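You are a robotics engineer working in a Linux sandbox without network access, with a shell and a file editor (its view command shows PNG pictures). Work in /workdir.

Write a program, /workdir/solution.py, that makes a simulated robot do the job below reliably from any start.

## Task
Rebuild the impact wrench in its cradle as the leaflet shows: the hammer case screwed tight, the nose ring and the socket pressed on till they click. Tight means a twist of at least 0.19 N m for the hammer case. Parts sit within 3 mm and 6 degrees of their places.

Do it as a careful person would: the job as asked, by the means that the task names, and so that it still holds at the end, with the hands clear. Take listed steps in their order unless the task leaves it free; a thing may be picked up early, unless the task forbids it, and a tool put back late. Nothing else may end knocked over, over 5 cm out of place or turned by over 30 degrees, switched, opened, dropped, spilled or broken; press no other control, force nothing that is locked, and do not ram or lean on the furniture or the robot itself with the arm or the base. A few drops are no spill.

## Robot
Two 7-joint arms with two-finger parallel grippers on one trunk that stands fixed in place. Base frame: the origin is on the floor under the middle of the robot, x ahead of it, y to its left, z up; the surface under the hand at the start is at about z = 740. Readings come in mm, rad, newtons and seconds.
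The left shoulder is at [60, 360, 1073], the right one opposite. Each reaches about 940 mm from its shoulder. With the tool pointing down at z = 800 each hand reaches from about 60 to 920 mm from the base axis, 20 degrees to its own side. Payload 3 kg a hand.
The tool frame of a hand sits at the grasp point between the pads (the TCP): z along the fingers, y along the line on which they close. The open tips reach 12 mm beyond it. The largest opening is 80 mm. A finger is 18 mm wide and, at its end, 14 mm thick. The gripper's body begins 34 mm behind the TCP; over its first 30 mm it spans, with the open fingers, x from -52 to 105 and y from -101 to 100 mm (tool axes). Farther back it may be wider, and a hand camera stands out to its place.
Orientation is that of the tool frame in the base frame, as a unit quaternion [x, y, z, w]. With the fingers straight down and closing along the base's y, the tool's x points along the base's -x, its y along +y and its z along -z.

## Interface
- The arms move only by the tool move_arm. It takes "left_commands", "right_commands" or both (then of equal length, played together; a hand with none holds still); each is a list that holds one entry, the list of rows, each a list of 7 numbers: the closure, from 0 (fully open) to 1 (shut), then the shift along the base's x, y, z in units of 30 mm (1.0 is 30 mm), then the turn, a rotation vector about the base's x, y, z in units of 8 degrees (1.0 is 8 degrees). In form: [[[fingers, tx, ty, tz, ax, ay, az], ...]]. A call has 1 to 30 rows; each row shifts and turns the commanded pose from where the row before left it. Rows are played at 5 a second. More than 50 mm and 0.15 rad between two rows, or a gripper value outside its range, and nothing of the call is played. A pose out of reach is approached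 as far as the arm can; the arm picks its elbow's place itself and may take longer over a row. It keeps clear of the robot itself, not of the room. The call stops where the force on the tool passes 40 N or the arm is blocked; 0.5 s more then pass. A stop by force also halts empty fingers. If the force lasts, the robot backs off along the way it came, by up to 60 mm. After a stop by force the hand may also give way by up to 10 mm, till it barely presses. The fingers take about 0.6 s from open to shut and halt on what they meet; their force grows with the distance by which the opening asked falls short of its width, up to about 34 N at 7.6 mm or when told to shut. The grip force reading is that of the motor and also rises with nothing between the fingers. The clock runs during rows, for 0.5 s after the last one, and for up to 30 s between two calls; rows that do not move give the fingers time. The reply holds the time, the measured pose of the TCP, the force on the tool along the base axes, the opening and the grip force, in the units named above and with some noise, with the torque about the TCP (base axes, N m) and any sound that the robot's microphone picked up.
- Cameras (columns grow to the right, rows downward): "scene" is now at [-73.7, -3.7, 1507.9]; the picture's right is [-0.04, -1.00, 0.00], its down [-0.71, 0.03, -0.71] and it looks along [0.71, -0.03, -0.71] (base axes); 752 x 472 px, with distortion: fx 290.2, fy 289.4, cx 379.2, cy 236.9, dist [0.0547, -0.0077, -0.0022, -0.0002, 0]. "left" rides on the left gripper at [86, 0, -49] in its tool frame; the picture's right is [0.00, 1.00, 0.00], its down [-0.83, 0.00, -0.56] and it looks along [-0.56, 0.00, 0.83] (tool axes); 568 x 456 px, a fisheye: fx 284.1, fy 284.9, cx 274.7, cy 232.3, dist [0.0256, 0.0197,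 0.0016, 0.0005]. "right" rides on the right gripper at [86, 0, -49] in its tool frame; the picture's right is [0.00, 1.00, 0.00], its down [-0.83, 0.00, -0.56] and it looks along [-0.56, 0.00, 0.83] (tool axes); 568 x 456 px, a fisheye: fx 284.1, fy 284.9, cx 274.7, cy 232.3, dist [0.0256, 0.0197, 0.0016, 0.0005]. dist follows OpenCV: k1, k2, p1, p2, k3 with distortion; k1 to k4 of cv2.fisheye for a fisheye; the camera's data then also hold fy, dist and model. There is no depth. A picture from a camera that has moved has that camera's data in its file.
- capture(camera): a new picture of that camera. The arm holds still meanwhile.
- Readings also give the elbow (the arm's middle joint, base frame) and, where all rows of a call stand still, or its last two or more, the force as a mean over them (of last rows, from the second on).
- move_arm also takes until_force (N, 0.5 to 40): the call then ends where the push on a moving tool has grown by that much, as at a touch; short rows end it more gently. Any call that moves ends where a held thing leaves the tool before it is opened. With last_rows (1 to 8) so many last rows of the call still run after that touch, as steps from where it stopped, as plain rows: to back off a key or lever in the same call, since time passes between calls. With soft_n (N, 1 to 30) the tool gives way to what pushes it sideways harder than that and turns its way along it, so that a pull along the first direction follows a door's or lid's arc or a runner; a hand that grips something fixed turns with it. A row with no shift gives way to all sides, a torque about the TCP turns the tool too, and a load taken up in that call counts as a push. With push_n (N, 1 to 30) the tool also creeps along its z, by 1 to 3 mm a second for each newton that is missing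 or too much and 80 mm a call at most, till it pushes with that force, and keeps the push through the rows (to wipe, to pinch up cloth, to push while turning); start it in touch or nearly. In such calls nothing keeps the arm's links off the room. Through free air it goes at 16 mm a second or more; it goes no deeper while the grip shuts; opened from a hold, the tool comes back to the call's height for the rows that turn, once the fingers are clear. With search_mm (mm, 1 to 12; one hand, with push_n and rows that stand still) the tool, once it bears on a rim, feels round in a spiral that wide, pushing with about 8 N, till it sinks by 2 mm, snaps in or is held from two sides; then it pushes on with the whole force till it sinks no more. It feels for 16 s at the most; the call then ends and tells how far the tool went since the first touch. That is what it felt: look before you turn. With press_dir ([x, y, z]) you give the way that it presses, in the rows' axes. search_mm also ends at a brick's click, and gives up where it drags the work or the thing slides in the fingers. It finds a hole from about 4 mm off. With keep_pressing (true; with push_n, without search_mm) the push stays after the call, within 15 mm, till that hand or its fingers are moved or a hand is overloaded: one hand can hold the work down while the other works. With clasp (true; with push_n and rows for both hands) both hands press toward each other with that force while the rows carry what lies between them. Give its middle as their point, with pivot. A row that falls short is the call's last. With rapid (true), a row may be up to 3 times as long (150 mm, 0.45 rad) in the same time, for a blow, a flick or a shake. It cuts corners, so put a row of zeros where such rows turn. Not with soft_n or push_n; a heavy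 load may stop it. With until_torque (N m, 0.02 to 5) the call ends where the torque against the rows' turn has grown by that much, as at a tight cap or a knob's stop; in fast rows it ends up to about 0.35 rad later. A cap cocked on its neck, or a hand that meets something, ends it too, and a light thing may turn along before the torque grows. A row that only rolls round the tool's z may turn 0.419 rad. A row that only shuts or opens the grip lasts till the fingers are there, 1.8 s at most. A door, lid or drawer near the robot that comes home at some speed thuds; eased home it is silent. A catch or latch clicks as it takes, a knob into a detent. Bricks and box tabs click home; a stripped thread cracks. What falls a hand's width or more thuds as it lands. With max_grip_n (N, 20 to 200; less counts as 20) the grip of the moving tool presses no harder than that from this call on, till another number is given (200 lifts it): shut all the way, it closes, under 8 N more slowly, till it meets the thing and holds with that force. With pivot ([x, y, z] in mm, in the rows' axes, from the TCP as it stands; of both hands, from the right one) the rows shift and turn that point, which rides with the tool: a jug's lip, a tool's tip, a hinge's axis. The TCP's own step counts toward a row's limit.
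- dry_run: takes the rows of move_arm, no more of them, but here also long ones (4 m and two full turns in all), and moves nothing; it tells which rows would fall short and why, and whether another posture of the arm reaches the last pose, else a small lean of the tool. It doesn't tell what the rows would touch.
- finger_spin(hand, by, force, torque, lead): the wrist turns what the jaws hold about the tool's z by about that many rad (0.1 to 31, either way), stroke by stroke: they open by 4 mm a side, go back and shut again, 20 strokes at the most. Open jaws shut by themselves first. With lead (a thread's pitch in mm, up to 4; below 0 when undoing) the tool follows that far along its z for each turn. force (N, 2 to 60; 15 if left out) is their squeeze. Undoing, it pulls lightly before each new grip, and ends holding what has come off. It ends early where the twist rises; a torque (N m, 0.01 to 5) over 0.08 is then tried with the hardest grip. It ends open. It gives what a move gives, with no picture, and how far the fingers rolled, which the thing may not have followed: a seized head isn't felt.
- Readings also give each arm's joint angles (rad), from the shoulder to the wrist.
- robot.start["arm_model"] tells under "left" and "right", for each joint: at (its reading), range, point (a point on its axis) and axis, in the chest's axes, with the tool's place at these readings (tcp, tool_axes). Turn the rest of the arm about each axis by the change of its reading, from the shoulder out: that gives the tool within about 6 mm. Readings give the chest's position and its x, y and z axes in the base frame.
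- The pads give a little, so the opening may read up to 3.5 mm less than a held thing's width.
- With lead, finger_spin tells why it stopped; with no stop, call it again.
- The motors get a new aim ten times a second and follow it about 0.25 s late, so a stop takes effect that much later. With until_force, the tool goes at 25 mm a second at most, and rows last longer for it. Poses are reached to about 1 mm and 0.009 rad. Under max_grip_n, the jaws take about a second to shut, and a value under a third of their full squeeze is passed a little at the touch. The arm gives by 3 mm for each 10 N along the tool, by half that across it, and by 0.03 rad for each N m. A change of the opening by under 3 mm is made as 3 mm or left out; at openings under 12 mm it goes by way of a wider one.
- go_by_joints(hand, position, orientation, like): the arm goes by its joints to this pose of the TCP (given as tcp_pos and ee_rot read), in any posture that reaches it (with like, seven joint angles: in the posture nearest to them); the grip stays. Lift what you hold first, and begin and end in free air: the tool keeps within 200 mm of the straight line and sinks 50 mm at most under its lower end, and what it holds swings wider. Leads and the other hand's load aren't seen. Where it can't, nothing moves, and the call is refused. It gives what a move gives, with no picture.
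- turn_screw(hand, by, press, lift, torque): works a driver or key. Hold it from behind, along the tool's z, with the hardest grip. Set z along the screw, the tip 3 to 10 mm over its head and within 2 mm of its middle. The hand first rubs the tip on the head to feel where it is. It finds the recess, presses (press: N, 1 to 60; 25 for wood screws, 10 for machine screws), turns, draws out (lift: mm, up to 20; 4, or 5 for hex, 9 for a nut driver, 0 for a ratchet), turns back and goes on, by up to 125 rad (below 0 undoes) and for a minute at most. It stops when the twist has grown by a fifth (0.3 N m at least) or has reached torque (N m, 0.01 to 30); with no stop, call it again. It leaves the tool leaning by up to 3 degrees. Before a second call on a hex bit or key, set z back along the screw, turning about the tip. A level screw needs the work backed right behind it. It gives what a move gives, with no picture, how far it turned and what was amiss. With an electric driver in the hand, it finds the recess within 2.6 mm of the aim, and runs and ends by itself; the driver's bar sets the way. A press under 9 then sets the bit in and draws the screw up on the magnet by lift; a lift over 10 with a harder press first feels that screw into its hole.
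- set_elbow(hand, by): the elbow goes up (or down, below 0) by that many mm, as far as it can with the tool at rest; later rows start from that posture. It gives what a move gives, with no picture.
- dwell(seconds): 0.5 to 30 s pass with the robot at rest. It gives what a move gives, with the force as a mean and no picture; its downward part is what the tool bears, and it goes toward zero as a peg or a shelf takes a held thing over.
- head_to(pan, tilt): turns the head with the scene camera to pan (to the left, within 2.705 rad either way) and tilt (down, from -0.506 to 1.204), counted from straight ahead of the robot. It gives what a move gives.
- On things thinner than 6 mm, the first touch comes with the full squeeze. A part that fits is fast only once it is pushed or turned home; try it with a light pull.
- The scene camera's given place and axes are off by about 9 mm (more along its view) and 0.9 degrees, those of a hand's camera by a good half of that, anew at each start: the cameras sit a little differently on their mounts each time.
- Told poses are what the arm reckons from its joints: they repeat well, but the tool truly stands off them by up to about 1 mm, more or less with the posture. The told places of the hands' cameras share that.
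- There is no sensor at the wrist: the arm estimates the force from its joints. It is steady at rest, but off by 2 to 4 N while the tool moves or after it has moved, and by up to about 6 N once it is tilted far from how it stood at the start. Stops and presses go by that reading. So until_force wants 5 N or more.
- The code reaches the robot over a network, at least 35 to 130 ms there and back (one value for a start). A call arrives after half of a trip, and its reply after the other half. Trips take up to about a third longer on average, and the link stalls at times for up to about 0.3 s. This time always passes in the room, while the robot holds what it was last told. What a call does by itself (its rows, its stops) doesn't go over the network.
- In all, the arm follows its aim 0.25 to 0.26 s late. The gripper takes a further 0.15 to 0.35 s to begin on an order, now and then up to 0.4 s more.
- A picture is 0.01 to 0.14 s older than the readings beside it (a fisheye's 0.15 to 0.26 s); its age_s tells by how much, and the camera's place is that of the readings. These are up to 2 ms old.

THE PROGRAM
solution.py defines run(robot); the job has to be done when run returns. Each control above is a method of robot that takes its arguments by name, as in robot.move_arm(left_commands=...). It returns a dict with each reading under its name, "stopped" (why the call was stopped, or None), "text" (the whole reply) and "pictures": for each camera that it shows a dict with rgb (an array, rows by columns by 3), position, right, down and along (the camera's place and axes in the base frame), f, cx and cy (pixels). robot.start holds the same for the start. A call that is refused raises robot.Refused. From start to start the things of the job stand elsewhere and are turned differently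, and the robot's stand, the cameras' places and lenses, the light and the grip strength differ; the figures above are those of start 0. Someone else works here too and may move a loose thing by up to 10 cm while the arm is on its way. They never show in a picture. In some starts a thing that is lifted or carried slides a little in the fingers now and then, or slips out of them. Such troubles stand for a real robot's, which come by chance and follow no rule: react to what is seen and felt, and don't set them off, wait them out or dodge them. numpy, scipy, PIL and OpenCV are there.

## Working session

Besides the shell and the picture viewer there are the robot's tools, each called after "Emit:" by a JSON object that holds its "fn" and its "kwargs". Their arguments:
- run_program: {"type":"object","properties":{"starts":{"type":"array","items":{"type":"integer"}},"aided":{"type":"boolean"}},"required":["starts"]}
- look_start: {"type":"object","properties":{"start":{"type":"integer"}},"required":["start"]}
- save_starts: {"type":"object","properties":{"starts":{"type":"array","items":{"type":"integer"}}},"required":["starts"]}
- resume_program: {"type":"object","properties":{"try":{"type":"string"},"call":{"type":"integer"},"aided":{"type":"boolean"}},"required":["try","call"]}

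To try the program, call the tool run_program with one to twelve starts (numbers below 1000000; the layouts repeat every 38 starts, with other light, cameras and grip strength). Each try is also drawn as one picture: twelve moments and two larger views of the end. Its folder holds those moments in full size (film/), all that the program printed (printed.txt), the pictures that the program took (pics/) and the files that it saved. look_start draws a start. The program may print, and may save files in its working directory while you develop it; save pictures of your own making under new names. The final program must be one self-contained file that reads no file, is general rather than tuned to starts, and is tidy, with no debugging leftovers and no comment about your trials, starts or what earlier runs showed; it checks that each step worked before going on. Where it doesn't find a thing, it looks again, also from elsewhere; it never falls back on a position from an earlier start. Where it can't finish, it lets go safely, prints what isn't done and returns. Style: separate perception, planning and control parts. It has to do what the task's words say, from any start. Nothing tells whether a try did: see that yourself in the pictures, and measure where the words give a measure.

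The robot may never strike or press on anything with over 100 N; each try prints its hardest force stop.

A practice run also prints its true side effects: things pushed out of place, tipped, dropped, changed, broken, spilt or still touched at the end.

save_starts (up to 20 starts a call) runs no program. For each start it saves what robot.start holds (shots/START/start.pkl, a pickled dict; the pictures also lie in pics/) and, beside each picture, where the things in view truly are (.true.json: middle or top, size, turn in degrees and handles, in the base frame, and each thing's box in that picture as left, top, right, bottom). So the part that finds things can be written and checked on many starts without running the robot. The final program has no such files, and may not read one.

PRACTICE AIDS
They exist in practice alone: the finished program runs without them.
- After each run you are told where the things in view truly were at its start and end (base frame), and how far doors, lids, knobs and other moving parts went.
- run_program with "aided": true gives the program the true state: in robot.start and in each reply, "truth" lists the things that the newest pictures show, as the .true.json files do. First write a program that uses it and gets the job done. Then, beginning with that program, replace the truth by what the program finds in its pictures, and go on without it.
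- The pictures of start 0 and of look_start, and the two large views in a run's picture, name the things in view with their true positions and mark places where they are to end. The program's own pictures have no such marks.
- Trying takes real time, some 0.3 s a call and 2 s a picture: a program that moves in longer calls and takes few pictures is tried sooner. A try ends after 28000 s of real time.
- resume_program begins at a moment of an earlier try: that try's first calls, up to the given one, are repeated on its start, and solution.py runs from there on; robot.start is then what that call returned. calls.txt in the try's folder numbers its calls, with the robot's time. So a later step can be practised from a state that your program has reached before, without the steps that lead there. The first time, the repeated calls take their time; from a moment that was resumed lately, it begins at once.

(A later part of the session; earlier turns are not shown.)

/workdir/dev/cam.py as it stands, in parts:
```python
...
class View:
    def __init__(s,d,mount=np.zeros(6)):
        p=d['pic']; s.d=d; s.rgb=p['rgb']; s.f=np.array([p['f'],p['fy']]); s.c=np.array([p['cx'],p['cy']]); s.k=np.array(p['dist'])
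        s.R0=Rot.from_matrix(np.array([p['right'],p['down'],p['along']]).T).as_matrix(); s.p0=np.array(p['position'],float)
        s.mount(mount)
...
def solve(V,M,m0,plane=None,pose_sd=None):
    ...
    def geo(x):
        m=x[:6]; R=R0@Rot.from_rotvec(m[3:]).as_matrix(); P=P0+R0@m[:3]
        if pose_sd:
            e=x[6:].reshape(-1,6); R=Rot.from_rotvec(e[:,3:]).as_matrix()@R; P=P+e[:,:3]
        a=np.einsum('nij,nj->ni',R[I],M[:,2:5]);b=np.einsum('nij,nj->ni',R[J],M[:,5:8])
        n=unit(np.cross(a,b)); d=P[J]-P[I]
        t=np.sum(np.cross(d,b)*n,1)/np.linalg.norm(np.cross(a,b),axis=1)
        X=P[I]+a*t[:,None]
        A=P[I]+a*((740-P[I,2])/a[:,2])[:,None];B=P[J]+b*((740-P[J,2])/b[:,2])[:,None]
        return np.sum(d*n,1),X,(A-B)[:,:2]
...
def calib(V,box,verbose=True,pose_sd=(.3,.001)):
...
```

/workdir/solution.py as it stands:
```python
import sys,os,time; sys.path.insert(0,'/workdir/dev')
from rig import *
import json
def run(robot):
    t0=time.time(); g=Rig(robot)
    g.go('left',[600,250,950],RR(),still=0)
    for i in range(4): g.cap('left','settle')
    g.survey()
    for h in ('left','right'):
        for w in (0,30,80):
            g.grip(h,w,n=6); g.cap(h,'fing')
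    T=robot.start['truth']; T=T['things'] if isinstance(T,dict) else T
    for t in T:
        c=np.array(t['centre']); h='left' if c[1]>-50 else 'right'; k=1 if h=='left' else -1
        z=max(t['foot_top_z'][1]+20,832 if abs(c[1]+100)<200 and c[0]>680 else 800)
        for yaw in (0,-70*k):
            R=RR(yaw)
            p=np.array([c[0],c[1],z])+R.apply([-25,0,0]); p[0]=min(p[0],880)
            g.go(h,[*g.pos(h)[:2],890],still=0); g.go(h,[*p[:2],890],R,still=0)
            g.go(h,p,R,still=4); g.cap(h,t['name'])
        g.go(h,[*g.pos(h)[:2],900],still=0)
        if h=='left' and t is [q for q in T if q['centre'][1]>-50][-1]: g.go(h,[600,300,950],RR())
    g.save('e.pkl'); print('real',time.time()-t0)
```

View /workdir/pics/a.png

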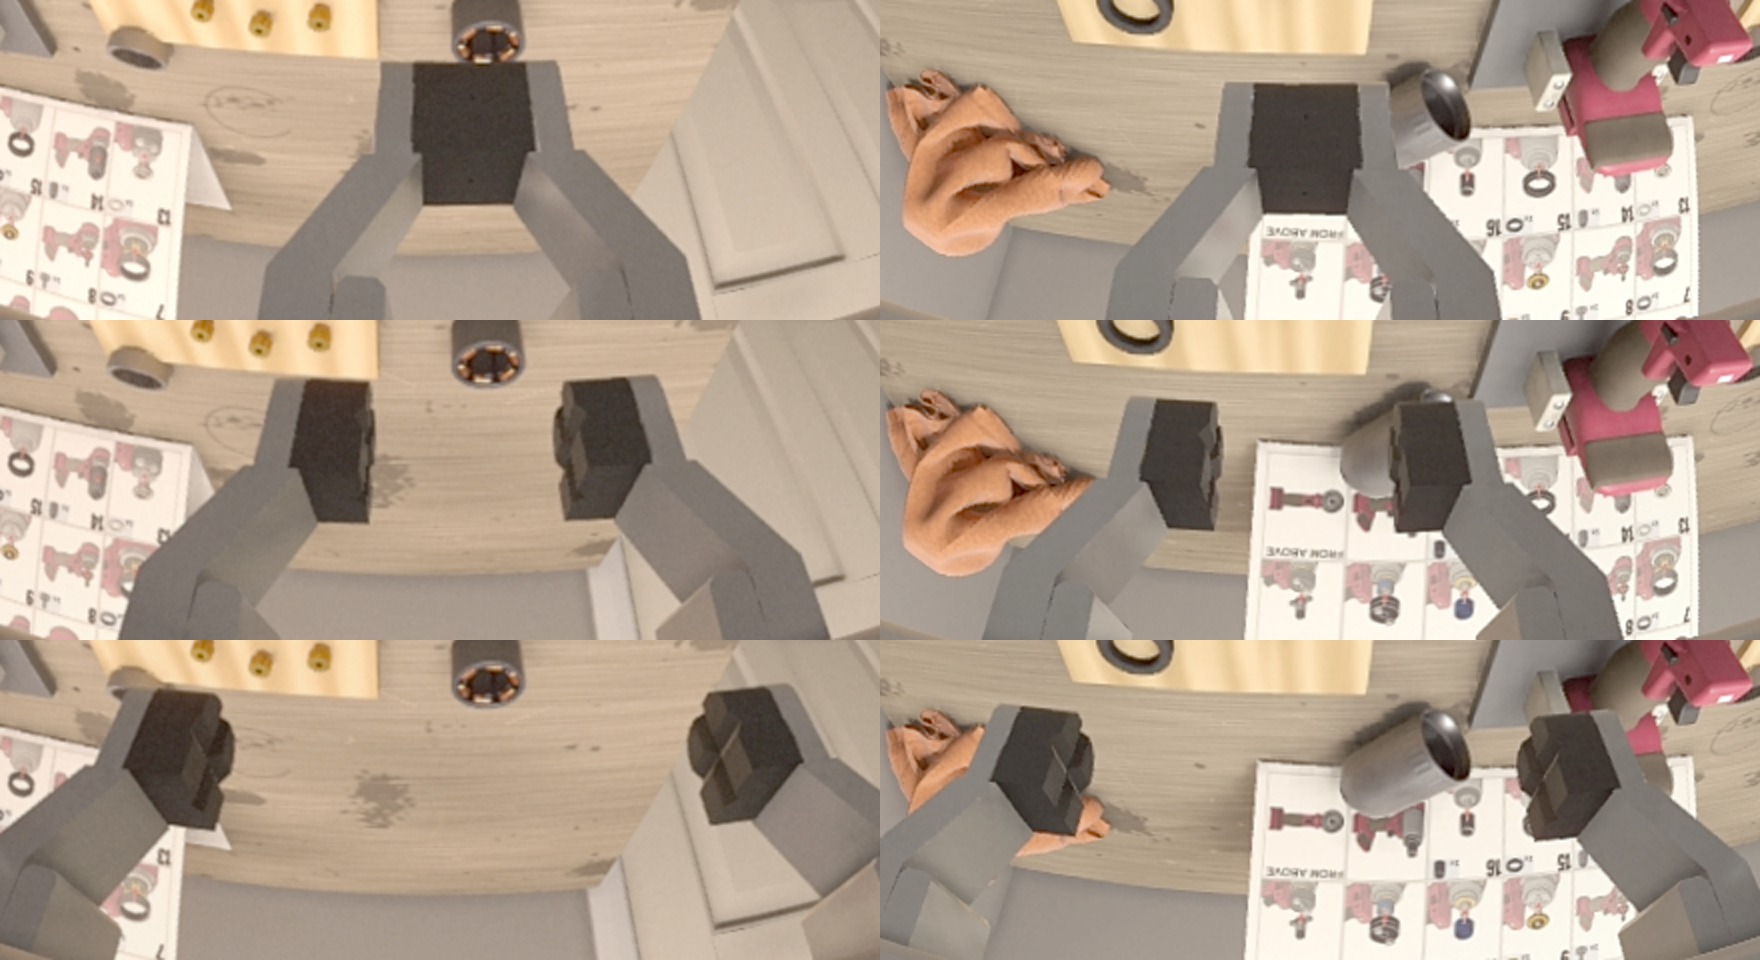

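```bash
cd /workdir/dev; cat > t4.py <<'E'
from cam import *
T=[]
for s,c in [(1,'left'),(12,'left'),(15,'left'),(14,'right'),(19,'right'),(8,'right')]:
    d=pickle.load(open(f'../shots/{s}/start.pkl','rb')); im=d['pictures'][c]['rgb'][:320]
    f=cv2.GaussianBlur(im.astype(np.float32),(0,0),.8)+6; l=np.log(f)
    a=l[...,0]-l[...,2]; b=l[...,1]-(l[...,0]+l[...,2])/2; y=l.mean(-1)
    m=(slice(40,300),slice(60,500))
    a0,b0,y0=[np.median(q[m]) for q in(a,b,y)]; print(s,a0,b0,np.exp(y0))
    col=lambda q:cv2.applyColorMap(np.clip(q*128+128,0,255).astype(np.uint8),cv2.COLORMAP_TURBO)
    T.append(np.hstack([im[...,::-1],col((a-a0)/.6),col((b-b0)/.25)]))
cv2.imwrite('../pics/a.png',np.vstack(T[:3]));cv2.imwrite('../pics/b.png',np.vstack(T[3:]))
E
python3 t4.py
```

```text
1 0.35976458 0.039297104 109.29084
12 0.4348402 0.009360313 145.09245
15 0.46192217 0.024797916 112.123474
14 0.35323656 0.020353556 97.31845
19 0.3548622 0.025067806 78.13164
8 0.45510066 0.055485487 93.337364
```

View /workdir/pics/a.png

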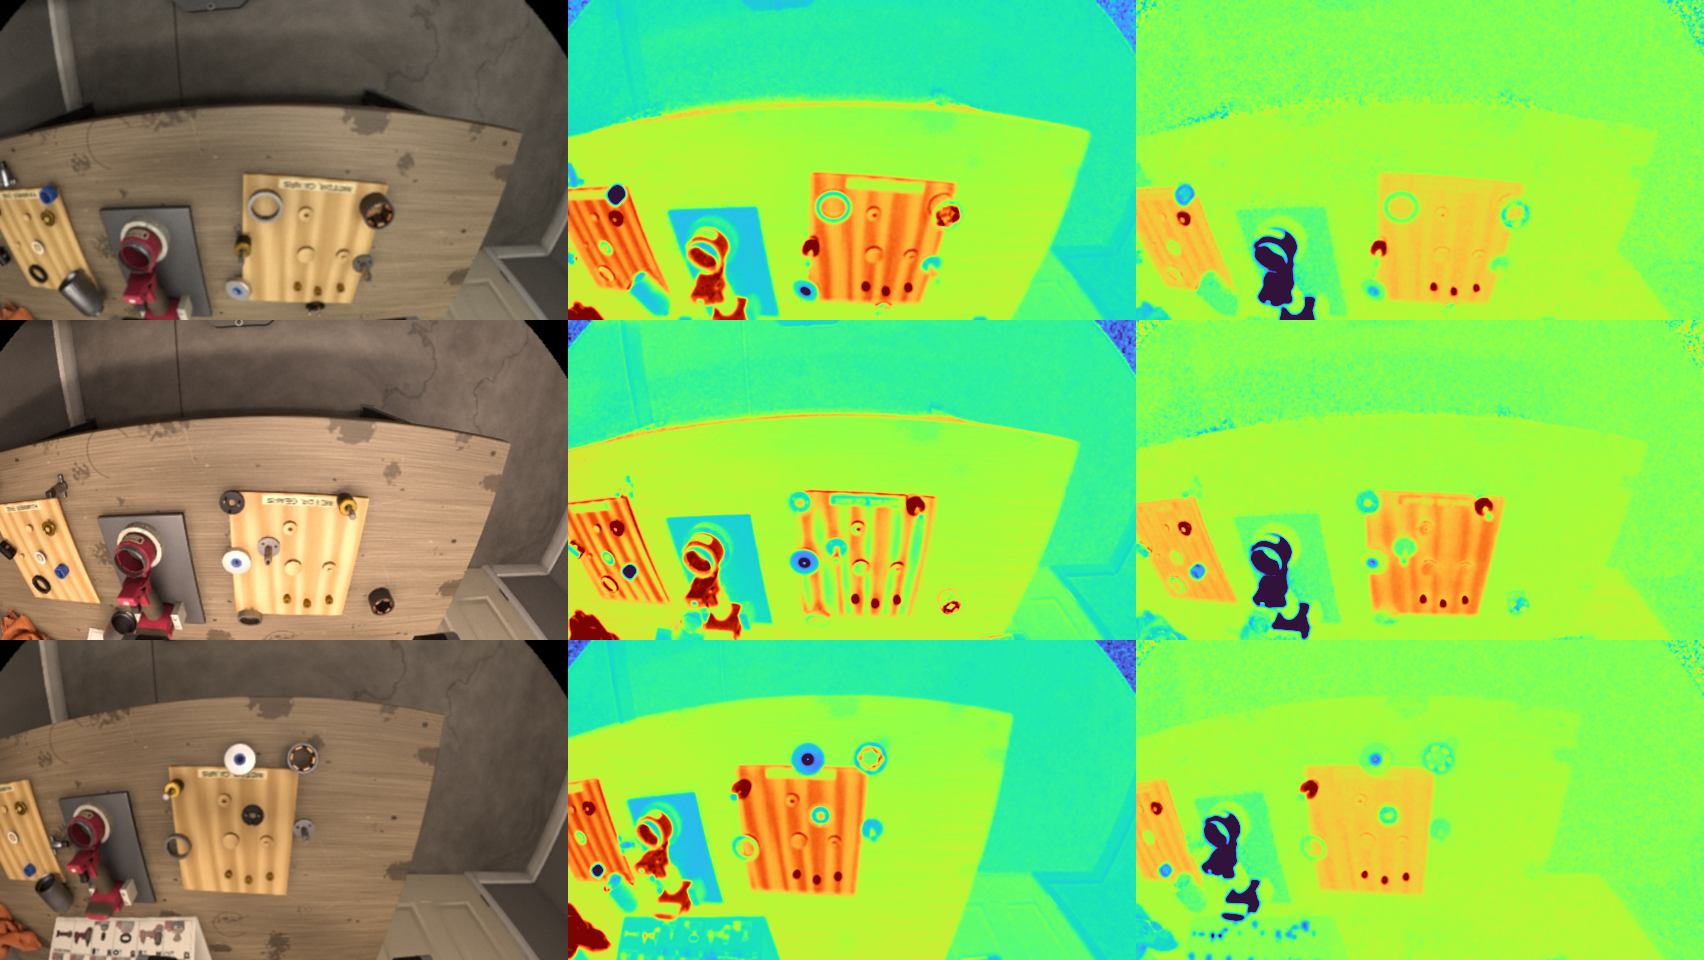

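View /workdir/pics/b.png

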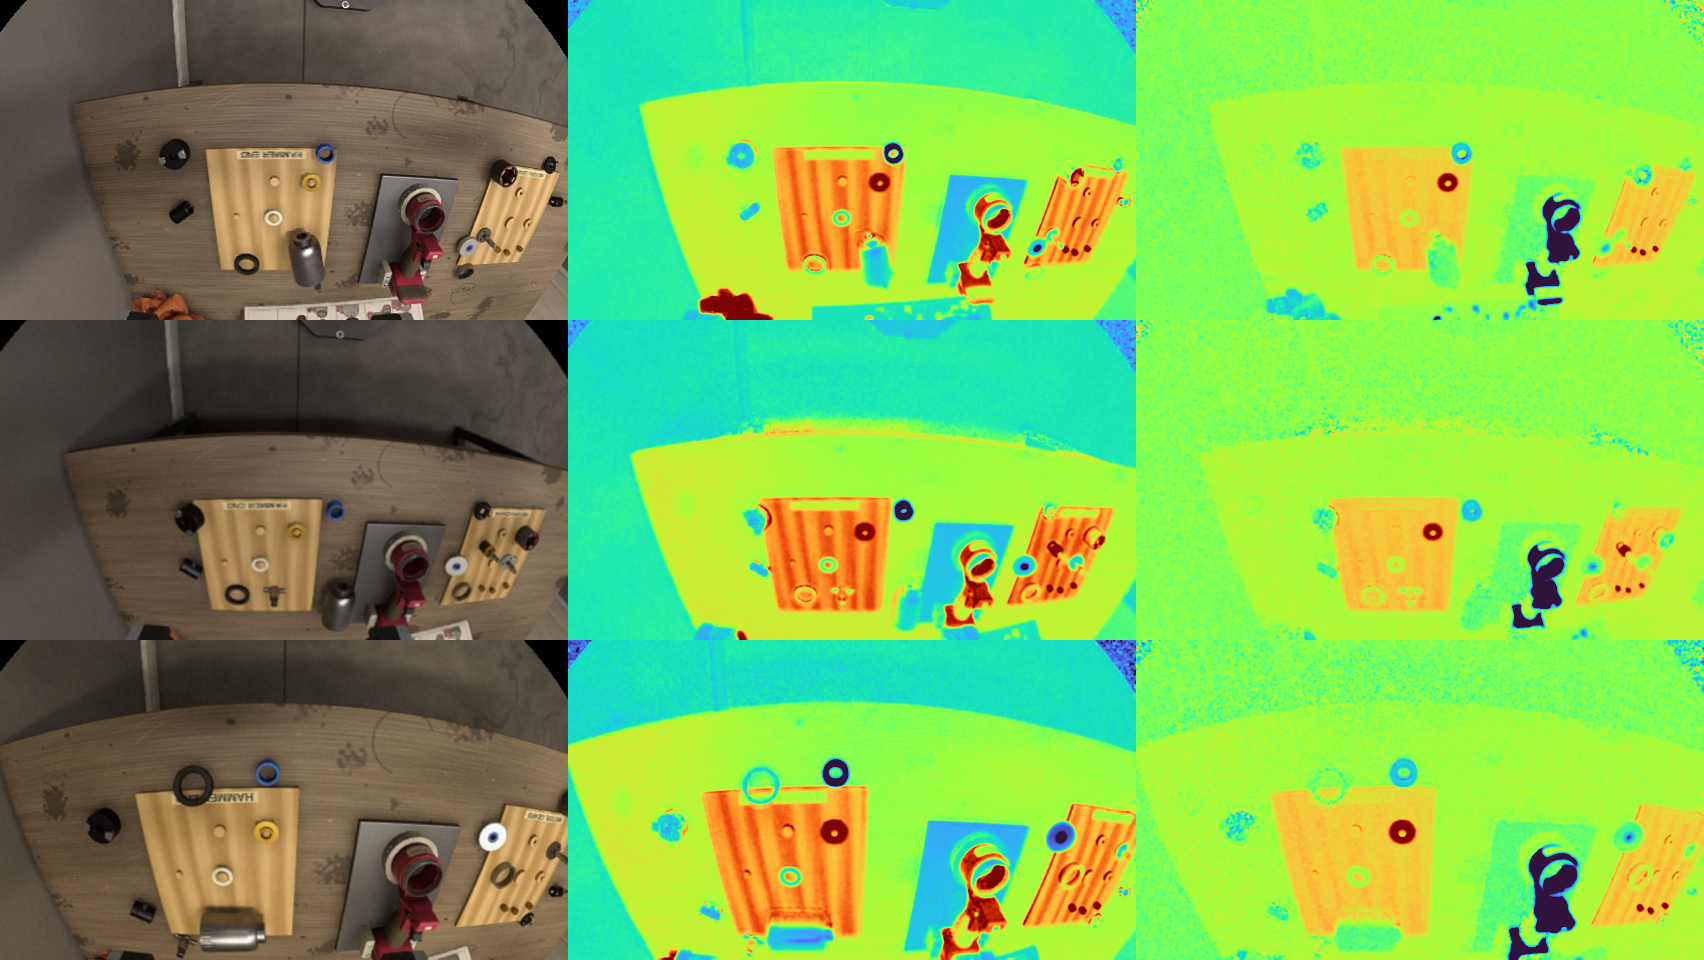

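```bash
mkdir -p /workdir/src; cd /workdir/src; cat > 10_geometry.py <<'E'
# ======================================================================
# Geometry
# ======================================================================

UP = np.array([0.0, 0.0, 1.0])


def unit(v):
    v = np.asarray(v, float)
    return v / (np.linalg.norm(v, axis=-1, keepdims=True) + 1e-12)


def turn(axis, degrees):
    """Rotation matrix about an axis."""
    return Rotation.from_rotvec(unit(axis) * np.radians(degrees)).as_matrix()


def swing(a, b):
    """The shortest rotation that takes direction a to direction b."""
    axis = np.cross(a, b)
    if np.linalg.norm(axis) < 1e-9:
        axis = np.cross(a, [0.3, 0.9, 0.1])
    return turn(axis, angle_between(a, b))


def angle_between(a, b):
    return float(np.degrees(np.arccos(np.clip(unit(a) @ unit(b), -1, 1))))


def heading(v):
    return float(np.degrees(np.arctan2(v[1], v[0])))


def level(degrees):
    """The level direction with this heading."""
    return np.array([np.cos(np.radians(degrees)), np.sin(np.radians(degrees)), 0.0])


def wrap(degrees, period=360.0):
    return (degrees + period / 2) % period - period / 2


class Pose:
    """A rigid placement: rotation matrix R and position p (mm)."""

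    def __init__(self, R=None, p=(0, 0, 0)):
        self.R = np.eye(3) if R is None else np.asarray(R, float)
        self.p = np.array(p, float)

    def __matmul__(self, other):
        return Pose(self.R @ other.R, self.R @ other.p + self.p)

    def __call__(self, points):
        return np.asarray(points, float) @ self.R.T + self.p

    def inv(self):
        return Pose(self.R.T, -self.R.T @ self.p)

    def local(self, points):
        return (np.asarray(points, float) - self.p) @ self.R

    def shifted(self, by):
        return Pose(self.R, self.p + by)

    def turned(self, R, about):
        return Pose(R @ self.R, R @ (self.p - about) + about)

    @property
    def axis(self):
        return self.R[:, 2]

    @property
    def tilt(self):
        return angle_between(self.axis, UP)

    @property
    def yaw(self):
        """The turn about the own axis, as it would be with the axis set upright."""
        return heading((swing(self.axis, UP) @ self.R)[:, 0])


class Shape:
    """A body made of tubes and boxes, with the edges that show in a picture.

    tubes: (inner radius, outer radius, bottom, top[, x, y]); boxes: (middle, half sizes);
    rims: circles (radius, height[, x, y]); walls: (radius, from, radius, to[, x, y]), the
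    outline of a round side; lines: further straight edges.
    """

    def __init__(self, tubes=(), boxes=(), rims=(), walls=(), lines=(), box_edges=True):
        def padded(rows, n):
            return np.array([list(r) + [0] * (n - len(r)) for r in rows], float).reshape(-1, n)

        self.tubes, self.rims, self.walls = padded(tubes, 6), padded(rims, 4), padded(walls, 6)
        self.boxes = np.array(boxes, float).reshape(-1, 2, 3)
        self.lines = [np.array(line, float) for line in lines]
        for middle, half in self.boxes if box_edges else ():
            for k, a, b in product(range(3), (-1, 1), (-1, 1)):
                ends = np.roll([[-1, a, b], [1, a, b]], k, axis=1)
                self.lines.append(middle + half * ends)
        self._edges = {}

    def edges(self, step):
        """Points and tangents along all fixed edges, about step mm apart."""
        if step not in self._edges:
            points, tangents = [np.zeros((0, 3))], [np.zeros((0, 3))]
            for r, z, x, y in self.rims:
                n = max(8, int(2 * np.pi * r / step))
                a = (np.arange(n) + 0.5) * 2 * np.pi / n
                points.append(np.c_[x + r * np.cos(a), y + r * np.sin(a), np.full(n, z)])
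                tangents.append(np.c_[-np.sin(a), np.cos(a), np.zeros(n)])
            for a, b in self.lines:
                n = max(1, int(np.linalg.norm(b - a) / step))
                points.append(a + (b - a) * ((np.arange(n) + 1) / (n + 1))[:, None])
                tangents.append(np.tile(unit(b - a), (n, 1)))
            self._edges[step] = np.vstack(points), np.vstack(tangents)
        return self._edges[step]

    def outline(self, eye, step):
        """The edge points and tangents that are seen from eye (in the shape's own frame)."""
        points, tangents = ([e] for e in self.edges(step))
        for r0, z0, r1, z1, x, y in self.walls:
            away = np.hypot(eye[0] - x, eye[1] - y)
            cosine = (r0 + (r1 - r0) * (eye[2] - z0) / (z1 - z0)) / max(away, 1e-6)
            if abs(cosine) > 0.9:
                continue
            n = max(1, int((z1 - z0) / step))
            for side in (-1, 1):
                a = np.arctan2(eye[1] - y, eye[0] - x) + side * np.arccos(cosine)
                low = np.array([x + r0 * np.cos(a), y + r0 * np.sin(a), z0])
                high = np.array([x + r1 * np.cos(a), y + r1 * np.sin(a), z1])
                points.append(low + (high - low) * ((np.arange(n) + 0.5) / n)[:, None])
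                tangents.append(np.tile(unit(high - low), (n, 1)))
        points, tangents = np.vstack(points), np.vstack(tangents)
        seen = ~self.hides(points, eye, -0.35)
        return points[seen], tangents[seen]

    def hides(self, points, eye, grow=0.0):
        """For each point: does the shape, grown by some mm, lie between it and the eye?"""
        ray = eye - points + 1e-7
        hidden = np.zeros(len(points), bool)
        if len(self.tubes):
            r_in, r_out, z0, z1, x, y = self.tubes.T[:, :, None]
            ta, tb = (z0 - grow - points[:, 2]) / ray[:, 2], (z1 + grow - points[:, 2]) / ray[:, 2]
            px, py = points[:, 0] - x, points[:, 1] - y
            a = ray[:, 0] ** 2 + ray[:, 1] ** 2
            nearest = -(px * ray[:, 0] + py * ray[:, 1]) / a
            miss = px * px + py * py - nearest * nearest * a
            outer = np.sqrt(np.maximum((r_out + grow) ** 2 - miss, 0) / a)
            inner = np.sqrt(np.maximum(np.where(r_in > 0, (r_in - grow) ** 2, 0) - miss, 0) / a)
            first = np.maximum(np.maximum(np.minimum(ta, tb), nearest - outer), 0)
            last = np.minimum(np.minimum(np.maximum(ta, tb), nearest + outer), 1)
            in_wall = (first < nearest - inner) | (last > nearest + inner)
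            hidden |= ((last > first) & in_wall).any(0)
        if len(self.boxes):
            middle, half = self.boxes[:, :1], self.boxes[:, 1:] + grow
            ta, tb = (middle - half - points) / ray, (middle + half - points) / ray
            first = np.maximum(np.minimum(ta, tb).max(-1), 0)
            hidden |= (np.minimum(np.maximum(ta, tb).min(-1), 1) > first).any(0)
        return hidden

    def distance(self, points):
        """How far each point is outside the shape (below 0: inside)."""
        best = np.full(len(points), np.inf)
        if len(self.tubes):
            r_in, r_out, z0, z1, x, y = self.tubes.T[:, :, None]
            r = np.hypot(points[:, 0] - x, points[:, 1] - y)
            a = np.maximum(r - r_out, np.where(r_in > 0, r_in - r, -np.inf))
            b = np.maximum(points[:, 2] - z1, z0 - points[:, 2])
            outside = np.hypot(np.maximum(a, 0), np.maximum(b, 0))
            best = (outside + np.minimum(np.maximum(a, b), 0)).min(0)
        if len(self.boxes):
            q = np.abs(points - self.boxes[:, :1]) - self.boxes[:, 1:]
            outside = np.linalg.norm(np.maximum(q, 0), axis=-1)
            best = np.minimum(best, (outside + np.minimum(q.max(-1), 0)).min(0))
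        return best

    @cached_property
    def skin(self):
        """Points on the outside of the shape."""
        points = [np.zeros((0, 3))]
        for _, r, z0, z1, x, y in self.tubes:
            a = np.linspace(0, 2 * np.pi, max(6, int(2 * np.pi * r / 4)), endpoint=False)
            for z in np.linspace(z0, z1, 2 + int((z1 - z0) / 6)):
                points.append(np.c_[x + r * np.cos(a), y + r * np.sin(a), np.full(len(a), z)])
        for middle, half in self.boxes:
            grid = np.array(list(product(*(np.linspace(-1, 1, 2 + min(int(h / 3), 12)) for h in half))))
            points.append(middle + half * grid[np.abs(grid).max(1) == 1])
        return np.vstack(points)
E
cat > 00_head.py <<'E'
"""Rebuilds the impact wrench in its cradle, step by step as its leaflet shows."""

from dataclasses import dataclass, field
from functools import cached_property, lru_cache
from itertools import product

import cv2
import numpy as np
from scipy.optimize import least_squares
from scipy.spatial.transform import Rotation
E
cat > 30_view.py <<'E'
# ======================================================================
# Perception: pictures and edge fitting
# ======================================================================

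class View:
    """One picture of a hand's fisheye camera, with where the camera and the tool stood."""

    def __init__(self, picture, opening, mount):
        self.rgb = picture["rgb"]
        self.focal = np.array([picture["f"], picture["fy"]])
        self.centre = np.array([picture["cx"], picture["cy"]])
        self.dist = np.array(picture["dist"], float)
        axes = np.array([picture["right"], picture["down"], picture["along"]]).T
        told = Pose(Rotation.from_matrix(axes).as_matrix(), picture["position"])
        self.tool = told @ NOMINAL_MOUNT.inv()
        self.opening = opening
        self.remount(mount)

    def remount(self, mount):
        self.camera = self.tool @ mount
        self.eye = self.camera.p

    def _stretch(self, angle):
        a2, k = angle * angle, self.dist
        return 1 + a2 * (k[0] + a2 * (k[1] + a2 * (k[2] + a2 * k[3])))

    def project(self, points):
        q = self.camera.local(points)
        r = np.hypot(q[..., 0], q[..., 1]) + 1e-9
        angle = np.arctan2(r, q[..., 2])
        return q[..., :2] * (angle * self._stretch(angle) / r)[..., None] * self.focal + self.centre

    def rays(self, pixels):
        """Unit directions in the camera's own axes."""
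        m = (np.asarray(pixels, float) - self.centre) / self.focal
        r = np.linalg.norm(m, axis=-1) + 1e-12
        angle = r
        for _ in range(8):
            angle = r / self._stretch(angle)
        return np.concatenate([m * (np.sin(angle) / r)[..., None], np.cos(angle)[..., None]], -1)

    def framed(self, pixels, margin=6):
        """Which pixels lie in the picture, clear of its dark corners and of the gripper's body?"""
        height, width = self.rgb.shape[:2]
        u, v = pixels[..., 0], pixels[..., 1]
        body = height - 45 - 35 * ((u - self.centre[0]) / (width / 2)) ** 2
        return ((u > margin) & (u < width - margin) & (v > margin) & (v < body)
                & (np.linalg.norm(pixels - self.centre, axis=-1) < 305))

    def shows(self, points):
        """Which points are in the picture and not behind the fingers?"""
        covered = fingers(self.opening).hides(self.tool.local(points), self.tool.local(self.eye), 1.0)
        return self.framed(self.project(points)) & ~covered

    @cached_property
    def smooth(self):
        return cv2.GaussianBlur(self.rgb.astype(np.float32), (0, 0), 0.6)

    def edge_offsets(self, pixels, normals, reach):
        """Along each normal, the way (pixels) to the likeliest edge and how clear it is (0 to 1)."""
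        steps = np.arange(-np.ceil(reach) - 1, np.ceil(reach) + 1.1, 0.5)
        across = pixels[:, None] + steps[:, None] * normals[:, None]
        along = (normals[:, ::-1] * [1, -1])[:, None]
        profile = sum(sample(self.smooth, across + k * along, cv2.INTER_CUBIC) for k in (-1.3, 0, 1.3)) / 3
        slope = np.linalg.norm(profile[:, 2:] - profile[:, :-2], axis=-1) / np.sqrt(3)
        left, mid, right = slope[:, :-2], slope[:, 1:-1], slope[:, 2:]
        contrast = mid / (profile[:, 2:-2].mean(-1) + 25)
        clear = contrast ** 2 / (contrast ** 2 + 0.06 ** 2)
        rank = ((mid >= left) & (mid > right)) * clear * contrast ** 0.3 * np.exp(-(steps[2:-2] / reach) ** 2)
        at = np.arange(len(pixels)), rank.argmax(1)
        bend = np.minimum(left[at] + right[at] - 2 * mid[at], -1e-6)
        shift = np.clip((left[at] - right[at]) / (2 * bend), -0.5, 0.5)
        return steps[2:-2][at[1]] + 0.5 * shift, clear[at] * (rank[at] > 0)


def sample(image, pixels, how=cv2.INTER_LINEAR):
    """The image's values at a 2-D array of pixel places."""
    pixels = np.asarray(pixels, np.float32)
    return cv2.remap(image, pixels[..., 0], pixels[..., 1], how, borderMode=cv2.BORDER_REPLICATE)


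def visible_edges(view, shape, pose, step, screens=()):
    """Points, pixels and picture normals of the shape's edges that the view shows.

    screens are (shape, pose) pairs that may stand in the way.
    """
    points, tangents = shape.outline(pose.local(view.eye), step)
    points, tangents = pose(points), tangents @ pose.R.T
    keep = view.shows(points) & (np.abs(np.sum(tangents * unit(points - view.eye), 1)) < 0.96)
    for other, place in screens:
        keep &= ~other.hides(place.local(points), place.local(view.eye), 0.5)
    points, tangents = points[keep], tangents[keep]
    pixels = view.project(points)
    along = unit(view.project(points + 0.1 * tangents) - pixels)
    return points, pixels, along[:, ::-1] * [1, -1]


def pixel_rates(view, points, pixels, normals):
    """How far each edge moves along its normal (pixels) for 1 mm along the base's axes."""
    moved = view.project(points + 0.1 * np.eye(3)[:, None])
    return np.sum((moved - pixels) * normals, -1).T / 0.1
E
cat > ../dev/build.py <<'E'
import glob,sys
def text(extra=()):
    return '\n\n'.join(open(f).read() for f in sorted(glob.glob('/workdir/src/*.py'))+list(extra))
def load():
    import types
    m=types.ModuleType('sol'); sys.modules['sol']=m
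    for f in sorted(glob.glob('/workdir/src/*.py')): exec(compile(open(f).read(),f,'exec'),m.__dict__)
    return m
if __name__=='__main__':
    open('/workdir/solution.py','w').write(text(sys.argv[1:]))
E
cat > ../dev/env.py <<'E'
import sys; sys.path.insert(0,'/workdir/dev')
import build,pickle,json,time,glob,os
S=build.load(); globals().update({k:v for k,v in S.__dict__.items() if not k.startswith('__')})
np.set_printoptions(precision=2,suppress=True,linewidth=170)
def mkview(d,mount=None): return View(d['pic'],d[d['cam']+'_gripper_width'],mount or NOMINAL_MOUNT)
def tile(v,c,s,pts=None,n=280,gamma=.65,color=(0,255,0),up=None):
    c=np.array(c,float); z=unit(c-v.eye); x=unit(np.cross(z,UP if up is None else up)); y=np.cross(z,x)
    a=np.linspace(-s,s,n); uv=v.project(c+a[None,:,None]*x+a[:,None,None]*y)
    im=(255*(sample(v.rgb,uv,cv2.INTER_CUBIC)[...,::-1]/255.)**gamma).astype(np.uint8).copy()
    if pts is not None and len(pts):
        d=pts-v.eye; d=d*(np.linalg.norm(c-v.eye)/(d@z))[:,None]; q=(np.c_[d@x,d@y]/s+1)/2*(n-1)
        for p in q: cv2.circle(im,(int(p[0]*8),int(p[1]*8)),6,color,-1,cv2.LINE_AA,3)
    return im
def sheet(tiles,cols,name='a'):
    tiles=list(tiles)
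    while len(tiles)%cols: tiles.append(tiles[0]*0)
    cv2.imwrite(f'/workdir/pics/{name}.png',np.vstack([np.hstack(tiles[i:i+cols]) for i in range(0,len(tiles),cols)]))
def truth(s):
    seen={}
    for c in ['scene','left','right']:
        for t in json.load(open(f'/workdir/shots/{s%38}/pics/000_{c}.true.json'))['things']: seen[(t['name'],tuple(t['centre']))]=t
    return list(seen.values())
E
cat > 20_models.py <<'E'
# ======================================================================
# Models: the gripper and the parts (mm; a part's z runs up its axis from its underside)
# ======================================================================

NOMINAL_MOUNT = Pose(np.array([[0, 1, 0], unit([-0.8265, 0, -0.563]), unit([-0.563, 0, 0.8265])]).T, (86, 0, -49))


@lru_cache(maxsize=256)
def fingers(opening):
    """The two fingers in the tool's frame."""
    boxes = []
    for side in (-1, 1):
        boxes += [((0, side * (opening / 2 + 6), 3), (9, 6.5, 9.5)),
                  ((0, side * (opening / 2 + 14), -10), (10, 8, 5)),
                  ((0, side * (opening / 2 + 17), -25), (10.5, 10, 10))]
    return Shape(boxes=boxes, box_edges=False)
E
cd ../dev; cat > t5.py <<'E'
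from env import *
import cam
# table-height-constrained mount, then triangulate finger edges
for f,st in(('../runs/007_start0/e1.pkl',0),('s12.pkl',12)):
  L=pickle.load(open(f,'rb'))
  for h,box in(('left',(470,950,-50,550)),('right',(470,950,-550,50))):
    F=[d for d in L if d['tag']=='fing' and d['cam']==h]
    if not F: continue
    V=[cam.View(d) for d in L if d['cam']==h and d['tag'] in('survey','cal','housing')]
    m,x,X,M=cam.calib(V,box,verbose=False)
    z=X[:,2]; hist=np.array([np.sum(np.abs(z-k)<.5) for k in np.arange(725,760,.1)]); 
    ks=np.arange(725,760,.1); sc=hist[:-90]+hist[90:]; z0=ks[np.argmax(sc)]
    mount=NOMINAL_MOUNT@Pose(Rotation.from_rotvec(m[3:]).as_matrix(),m[:3]); mount.p[2]+=z0-740
    print(st,h,z0,mount.p,np.degrees(m[3:]))
    T=[]
    for d in F:
        v=mkview(d,mount); v.tool=Pose(); v.remount(mount)
        w=v.opening/2; P=[]
        for s in(-1,1):
            P+=[(8.75,s*(w+y),12) for y in np.arange(2,12,1.)]+[(8.75,s*(w+8),z) for z in np.arange(-5,12,1.)]+[(-8.75,s*(w+y),-6) for y in np.arange(2,7,1.)]
        T.append(tile(v,(0,w+5,0),22,np.array(P),n=400,up=np.array([0,0,-1.])))
    globals().setdefault('TT',[]).extend(T)
sheet(TT,3)
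E
python3 t5.py
```

```text
0 left 740.3000000000035 [ 85.601   3.779 -51.941] [-0.088  0.362 -0.297]
12 left 746.800000000005 [ 75.856  -4.391 -43.324] [-0.219 -0.514 -0.281]
12 right 744.3000000000044 [ 84.664   0.381 -44.058] [-0.388  0.239 -0.706]
```

View /workdir/pics/a.png

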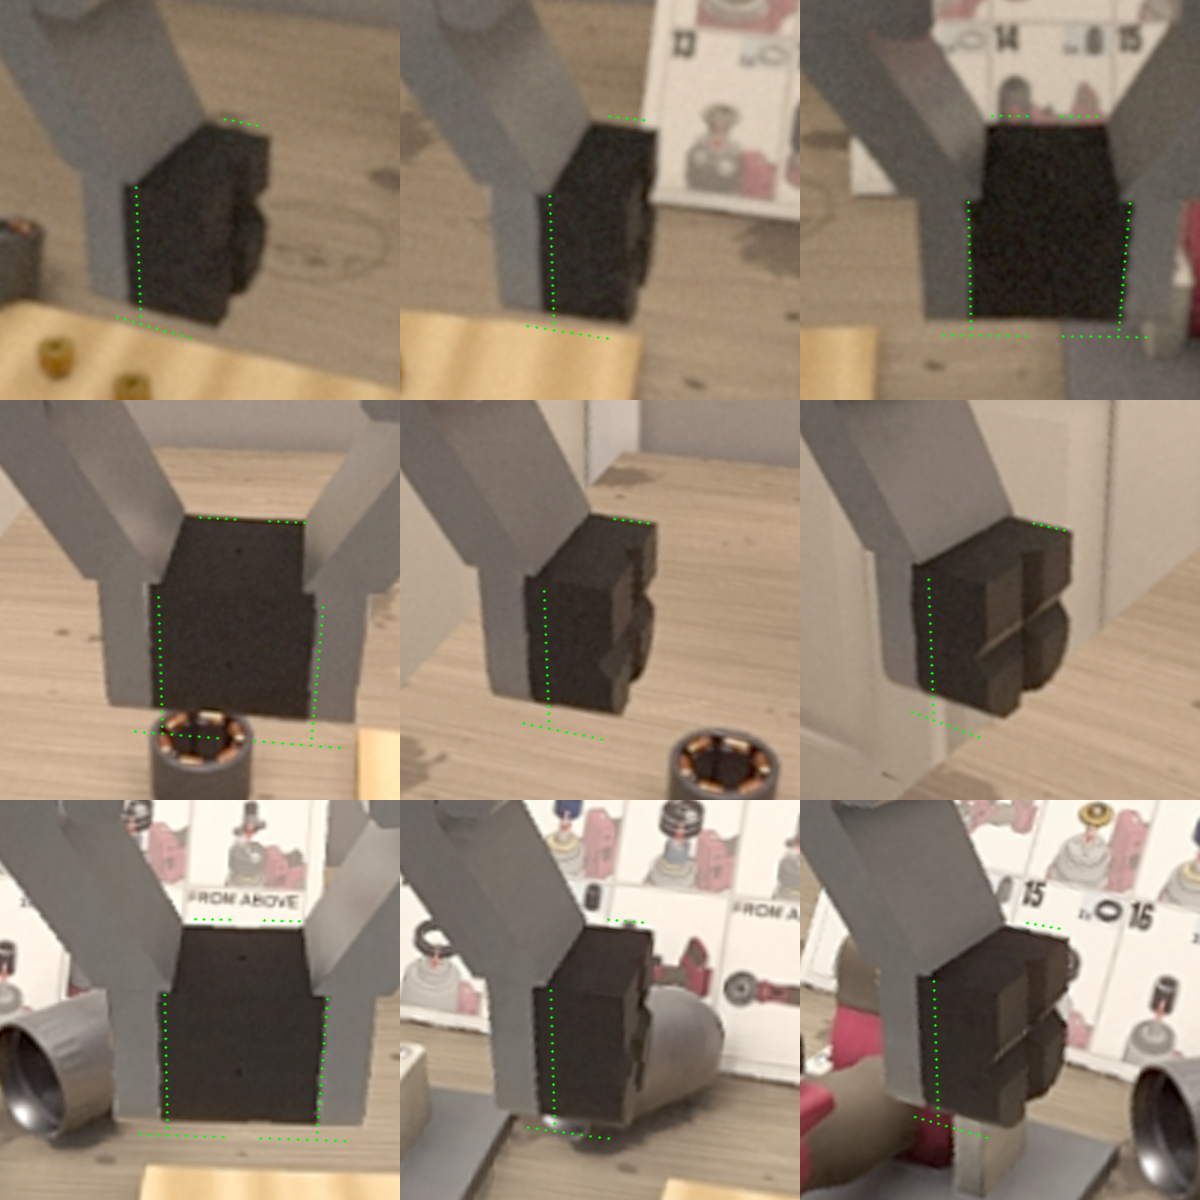

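```bash
cd /workdir/src; cat >> 30_view.py <<'E'


@dataclass
class Fit:
    """A pose found in pictures; score is the share of the shape's edges that were seen there."""
    pose: Pose
    score: float
    count: int = 0


def fit_pose(views, shape, start, shift=(9, 9, 9), twist=(30, 30, 30), axes=np.eye(3), screens=(),
             reaches=(5, 4, 3, 2, 1.5, 1.5), step=1.5, expected=None):
    """Moves the shape from start until its edges lie on the pictures' edges.

    shift (mm) and twist (degrees) tell how far, along axes, it may be from the expected pose.
    """
    expected = expected or start
    middle = shape.skin.mean(0)
    frame = np.kron(np.eye(2), axes.T)
    prior = frame.T @ np.diag(1 / np.r_[shift, np.radians(twist)] ** 2) @ frame
    pose, score, count = start, 0.0, 0
    for reach in reaches:
        about, rows, gaps, clear = pose(middle), [], [], []
        for view in views:
            points, pixels, normals = visible_edges(view, shape, pose, step, screens)
            if len(points):
                gap, strength = view.edge_offsets(pixels, normals, reach)
                rates = pixel_rates(view, points, pixels, normals)
                rows.append(np.c_[rates, np.cross(points - about, rates)])
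                gaps.append(gap)
                clear.append(strength)
        if not rows:
            return Fit(pose, 0.0)
        rows, gaps, clear = np.vstack(rows), np.concatenate(gaps), np.concatenate(clear)
        off = np.r_[about - expected(middle), Rotation.from_matrix(pose.R @ expected.R.T).as_rotvec()]
        move = np.zeros(6)
        for width in (0.6 * reach, 0.4 * reach, 0.3 * reach):
            weight = clear / (1 + ((gaps - rows @ move) / width) ** 2) ** 2
            weighted = rows.T * weight
            move = np.linalg.solve(weighted @ rows + prior, weighted @ gaps - prior @ off)
        pose = pose.turned(Rotation.from_rotvec(move[3:]).as_matrix(), about).shifted(move[:3])
        score, count = float(np.mean(clear * np.exp(-((gaps - rows @ move) / 0.9) ** 2))), len(gaps)
    return Fit(pose, score, count)
E
cat > 35_calib.py <<'E'
# ======================================================================
# Perception: how the camera sits on the hand
# ======================================================================

def top_view(view, box, height):
    """The picture laid flat on a level plane (1 pixel a mm) and where that is trustworthy."""
    x, y = np.meshgrid(np.arange(box[0], box[1]), np.arange(box[2], box[3]), indexing="ij")
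    points = np.dstack([x, y, np.full(x.shape, height)]).astype(float)
    pixels = view.project(points)
    slant = np.sum((points - view.eye) ** 2, -1) / abs(view.eye[2] - height)
    good = view.framed(pixels) & (pixels[..., 1] < view.centre[1] + 65) & (slant < 480)
    return sample(view.smooth, pixels), good


def match_bench(views, box, height, span, half=13):
    """Marks on the bench that two views share: rows of (view, view, ray, ray)."""
    flats, matches = [], []
    for view in views:
        flat, good = top_view(view, box, height)
        grey = np.log(flat.mean(-1) + 8)
        grey = cv2.GaussianBlur(grey, (0, 0), 1) - cv2.GaussianBlur(grey, (0, 0), 5)
        good = cv2.erode(good.astype(np.uint8), np.ones((2 * half + 9,) * 2, np.uint8))
        good[:half + span], good[-half - span:], good[:, :half + span], good[:, -half - span:] = 0, 0, 0, 0
        flats.append((grey, good))
    for i, (grey, good) in enumerate(flats):
        corners = cv2.goodFeaturesToTrack(np.clip(grey, -0.12, 0.12), 120, 0.02, 12, mask=good, blockSize=13)
        for c, r in [] if corners is None else corners[:, 0].astype(int):
            patch, wide = grey[r - half:r + half + 1, c - half:c + half + 1], half + span
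            for j, (other, other_good) in enumerate(flats):
                if j == i or not other_good[r, c]:
                    continue
                around = other[r - wide:r + wide + 1, c - wide:c + wide + 1]
                peak = sharp_peak(cv2.matchTemplate(around, patch, cv2.TM_CCOEFF_NORMED))
                if peak is not None:
                    here = np.array([box[0] + r, box[2] + c, height], float)
                    there = here + [*(peak - span), 0]
                    rays = unit(views[i].camera.local(here)), unit(views[j].camera.local(there))
                    matches.append((i, j, *rays[0], *rays[1]))
    return np.array(matches).reshape(-1, 8)


def sharp_peak(likeness):
    """The place of a high and pointed peak, finer than a pixel, or None."""
    a, b = np.unravel_index(likeness.argmax(), likeness.shape)
    if likeness[a, b] < 0.8 or min(a, b) == 0 or max(a, b) == len(likeness) - 1:
        return None
    n = likeness[a - 1:a + 2, b - 1:b + 2].astype(float)
    mixed = (n[2, 2] + n[0, 0] - n[0, 2] - n[2, 0]) / 4
    bend = -np.array([[n[0, 1] + n[2, 1] - 2 * n[1, 1], mixed], [mixed, n[1, 0] + n[1, 2] - 2 * n[1, 1]]])
    if np.linalg.eigvalsh(bend)[0] < 0.015:
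        return None
    fine = np.linalg.solve(bend, [(n[2, 1] - n[0, 1]) / 2, (n[1, 2] - n[1, 0]) / 2])
    return np.array([a, b]) + fine if np.abs(fine).max() <= 1 else None


def adjust_bundle(views, matches, mount, slack):
    """The mount, within slack (mm) of the given one, and the small errors of the told tool poses
    that make matching rays meet. Returns the mount, the cameras' poses and the marks' heights."""
    first, second = matches[:, 0].astype(int), matches[:, 1].astype(int)
    tools = np.array([v.tool.R for v in views]), np.array([v.tool.p for v in views])
    scale = np.r_[slack, [0.01] * 3, np.tile([0.3] * 3 + [0.0008] * 3, len(views))]

    def place(x):
        x = (x * scale).reshape(-1, 6)
        new = Pose(Rotation.from_rotvec(x[0, 3:]).as_matrix() @ mount.R, mount.p + x[0, :3])
        R = Rotation.from_rotvec(x[1:, 3:]).as_matrix() @ tools[0] @ new.R
        p = tools[1] + tools[0] @ new.p + x[1:, :3]
        a = np.einsum("nij,nj->ni", R[first], matches[:, 2:5])
        b = np.einsum("nij,nj->ni", R[second], matches[:, 5:8])
        base, normal = p[second] - p[first], np.cross(a, b)
        far = np.sum(np.cross(base, b) * normal, 1) / np.sum(normal ** 2, 1)
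        return new, R, p, np.sum(base * unit(normal), 1), p[first, 2] + a[:, 2] * far

    def errors(x):
        gap = place(x)[3] / 0.3
        return np.r_[gap / (1 + gap ** 2) ** 0.25, x]

    new, R, p, gap, heights = place(least_squares(errors, np.zeros(len(scale))).x)
    return new, [Pose(*pair) for pair in zip(R, p)], heights[np.abs(gap) < 0.5]


def pad_edges(opening):
    """Points and tangents on three edges of each finger pad, in the tool's frame."""
    rows = []
    for side in (-1, 1):
        rows += [(8.75, side * (opening / 2 + y), 9.9, 0, 1, 0) for y in np.arange(2.5, 8.6)]
        rows += [(-8.75, side * (opening / 2 + y), -5.6, 0, 1, 0) for y in np.arange(2.5, 6.6)]
        rows += [(8.75, side * (opening / 2 + 9.3), z, 0, 0, 1) for z in np.arange(-3.5, 8.6, 1.5)]
    return np.array(rows)[:, :3], np.array(rows)[:, 3:]


def seat_on_fingers(views, mount):
    """Shifts the mount until the fingers are where the pictures show them; also gives the score."""
    def measure(trial, reach):
        rows, gaps, clear = [], [], []
        for view in views:
            view.remount(trial)
            points, tangents = pad_edges(view.opening)
            points, pixels = view.tool(points), view.project(view.tool(points))
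            normals = unit(view.project(points + 0.1 * tangents @ view.tool.R.T) - pixels)[:, ::-1] * [1, -1]
            gap, strength = view.edge_offsets(pixels, normals, reach)
            rows.append(-pixel_rates(view, points, pixels, normals) @ view.tool.R)
            gaps.append(gap)
            clear.append(strength)
        return np.vstack(rows), np.concatenate(gaps), np.concatenate(clear)

    def score(trial, reach):
        _, gaps, clear = measure(trial, reach)
        return float(np.mean(clear * np.exp(-(gaps / (0.6 * reach)) ** 2)))

    mount = max((mount.shifted((0, 0, dz)) for dz in np.arange(-16, 16.1)), key=lambda m: score(m, 4))
    for reach in (6, 4, 3, 2, 2):
        rows, gaps, clear = measure(mount, reach)
        weighted = rows.T * clear / (1 + (gaps / (0.5 * reach)) ** 2) ** 2
        mount = mount.shifted(np.linalg.solve(weighted @ rows + np.eye(3), weighted @ gaps))
    return mount, score(mount, 1.5)


def calibrate(views, box, height):
    """Finds the camera's mount and the bench's height, and corrects the views. None if unsure."""
    matches = match_bench(views, box, height, 18)
    if len(matches) < 60:
        return None
    mount, _, _ = adjust_bundle(views, matches, NOMINAL_MOUNT, (6, 6, 0.1))
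    mount, _ = seat_on_fingers(views, mount)
    matches = match_bench(views, box, height, 7)
    if len(matches) < 60:
        return None
    mount, _, _ = adjust_bundle(views, matches, mount, (0.5, 0.5, 0.1))
    mount, score = seat_on_fingers(views, mount)
    _, cameras, heights = adjust_bundle(views, matches, mount, (0.01, 0.01, 0.01))
    for view, camera in zip(views, cameras):
        view.tool = camera @ mount.inv()
        view.remount(mount)
    levels = np.arange(height - 6, height + 6, 0.1)[:, None]
    votes = sum(np.exp(-((heights - levels - up) / 0.4) ** 2).sum(1) for up in (0, BOARD_THICKNESS))
    return (mount, float(levels[votes.argmax(), 0])) if score > 0.45 else None
E
cat >> 20_models.py <<'E'


BOARD_THICKNESS = 9.0
E
cd ../dev; cat > t6.py <<'E'
from env import *
L=pickle.load(open('s12.pkl','rb'))
for h,box in(('left',(470,950,-50,550)),('right',(470,950,-550,50))):
    t=time.time()
    V=[mkview(d) for d in L if d['cam']==h and d['tag'] in('survey',)]
    F=[mkview(d) for d in L if d['cam']==h and d['tag'] in('fing',)][1:]
    m,z=calibrate(V,box,740); print(m.p,z,time.time()-t)
    m2,sc=seat_on_fingers(F,m); print(m2.p,sc)
    for v in F:
        p,t=pad_edges(v.opening); P=v.tool(p); px=v.project(P); n=unit(v.project(P+.1*t@v.tool.R.T)-px)[:,::-1]*[1,-1]
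        g,c=v.edge_offsets(px,n,2); print(g)
E
python3 t6.py
```

```text
[ 75.74  -5.26 -42.28] 739.0000000000011 1.5664470195770264
[ 75.69  -5.28 -42.39] 0.7758092770393249
[-0.03  0.03 -0.11 -0.12  0.04  0.09  0.15  0.58  0.52  0.42  0.32  0.15  0.17  0.3   0.17  0.22  0.19  0.18  0.06  0.12  0.04 -0.69 -0.69 -0.77 -0.76 -0.45 -0.26 -0.3
  0.89  0.6   0.49  0.51  0.33 -0.48 -0.37 -0.34 -0.13  0.05 -0.21 -0.2  -0.1   0.23]
[-0.7  -0.64 -0.68 -0.7  -0.87 -0.84 -0.86  0.48  0.34  0.37  0.33  0.36  0.12  0.11  0.13  0.15  0.17  0.11  0.07 -0.07 -0.18 -0.88 -0.83 -0.64 -0.62 -0.62 -0.44 -0.44
  0.86  0.74  0.86  0.76  0.59 -0.16 -0.55 -0.78 -0.57  0.02  0.12 -0.12  0.12  0.04]
[ 84.25  -0.21 -44.11] 740.3000000000014 1.744384765625
[ 84.22  -0.18 -44.11] 0.8179960910771865
[-0.53 -0.52 -0.59 -0.64 -0.63 -0.67 -0.45  0.7   0.61  0.5   0.36  0.4   0.87  0.49  0.11  0.16  0.43  0.02  0.19  0.17  0.18  0.71 -1.38 -1.   -0.61 -0.1  -0.26 -0.51
  0.27  0.46  0.52  0.46  0.32 -0.1  -0.29 -0.23 -0.2  -0.09 -0.05 -0.08 -0.1   0.27]
[-0.47 -0.18 -0.18 -0.32 -0.34 -0.17 -0.25  0.53  0.36  0.42  0.41  0.15  0.13  0.29  0.34  0.16 -0.26 -0.39 -0.05 -0.09 -0.36 -0.11 -0.17 -0.22 -0.57  0.45  0.6   0.41
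  0.42  0.38  0.21 -0.02  0.1  -0.24 -0.18 -0.25 -0.16 -0.15 -0.13 -0.11 -0.02  0.33]
```

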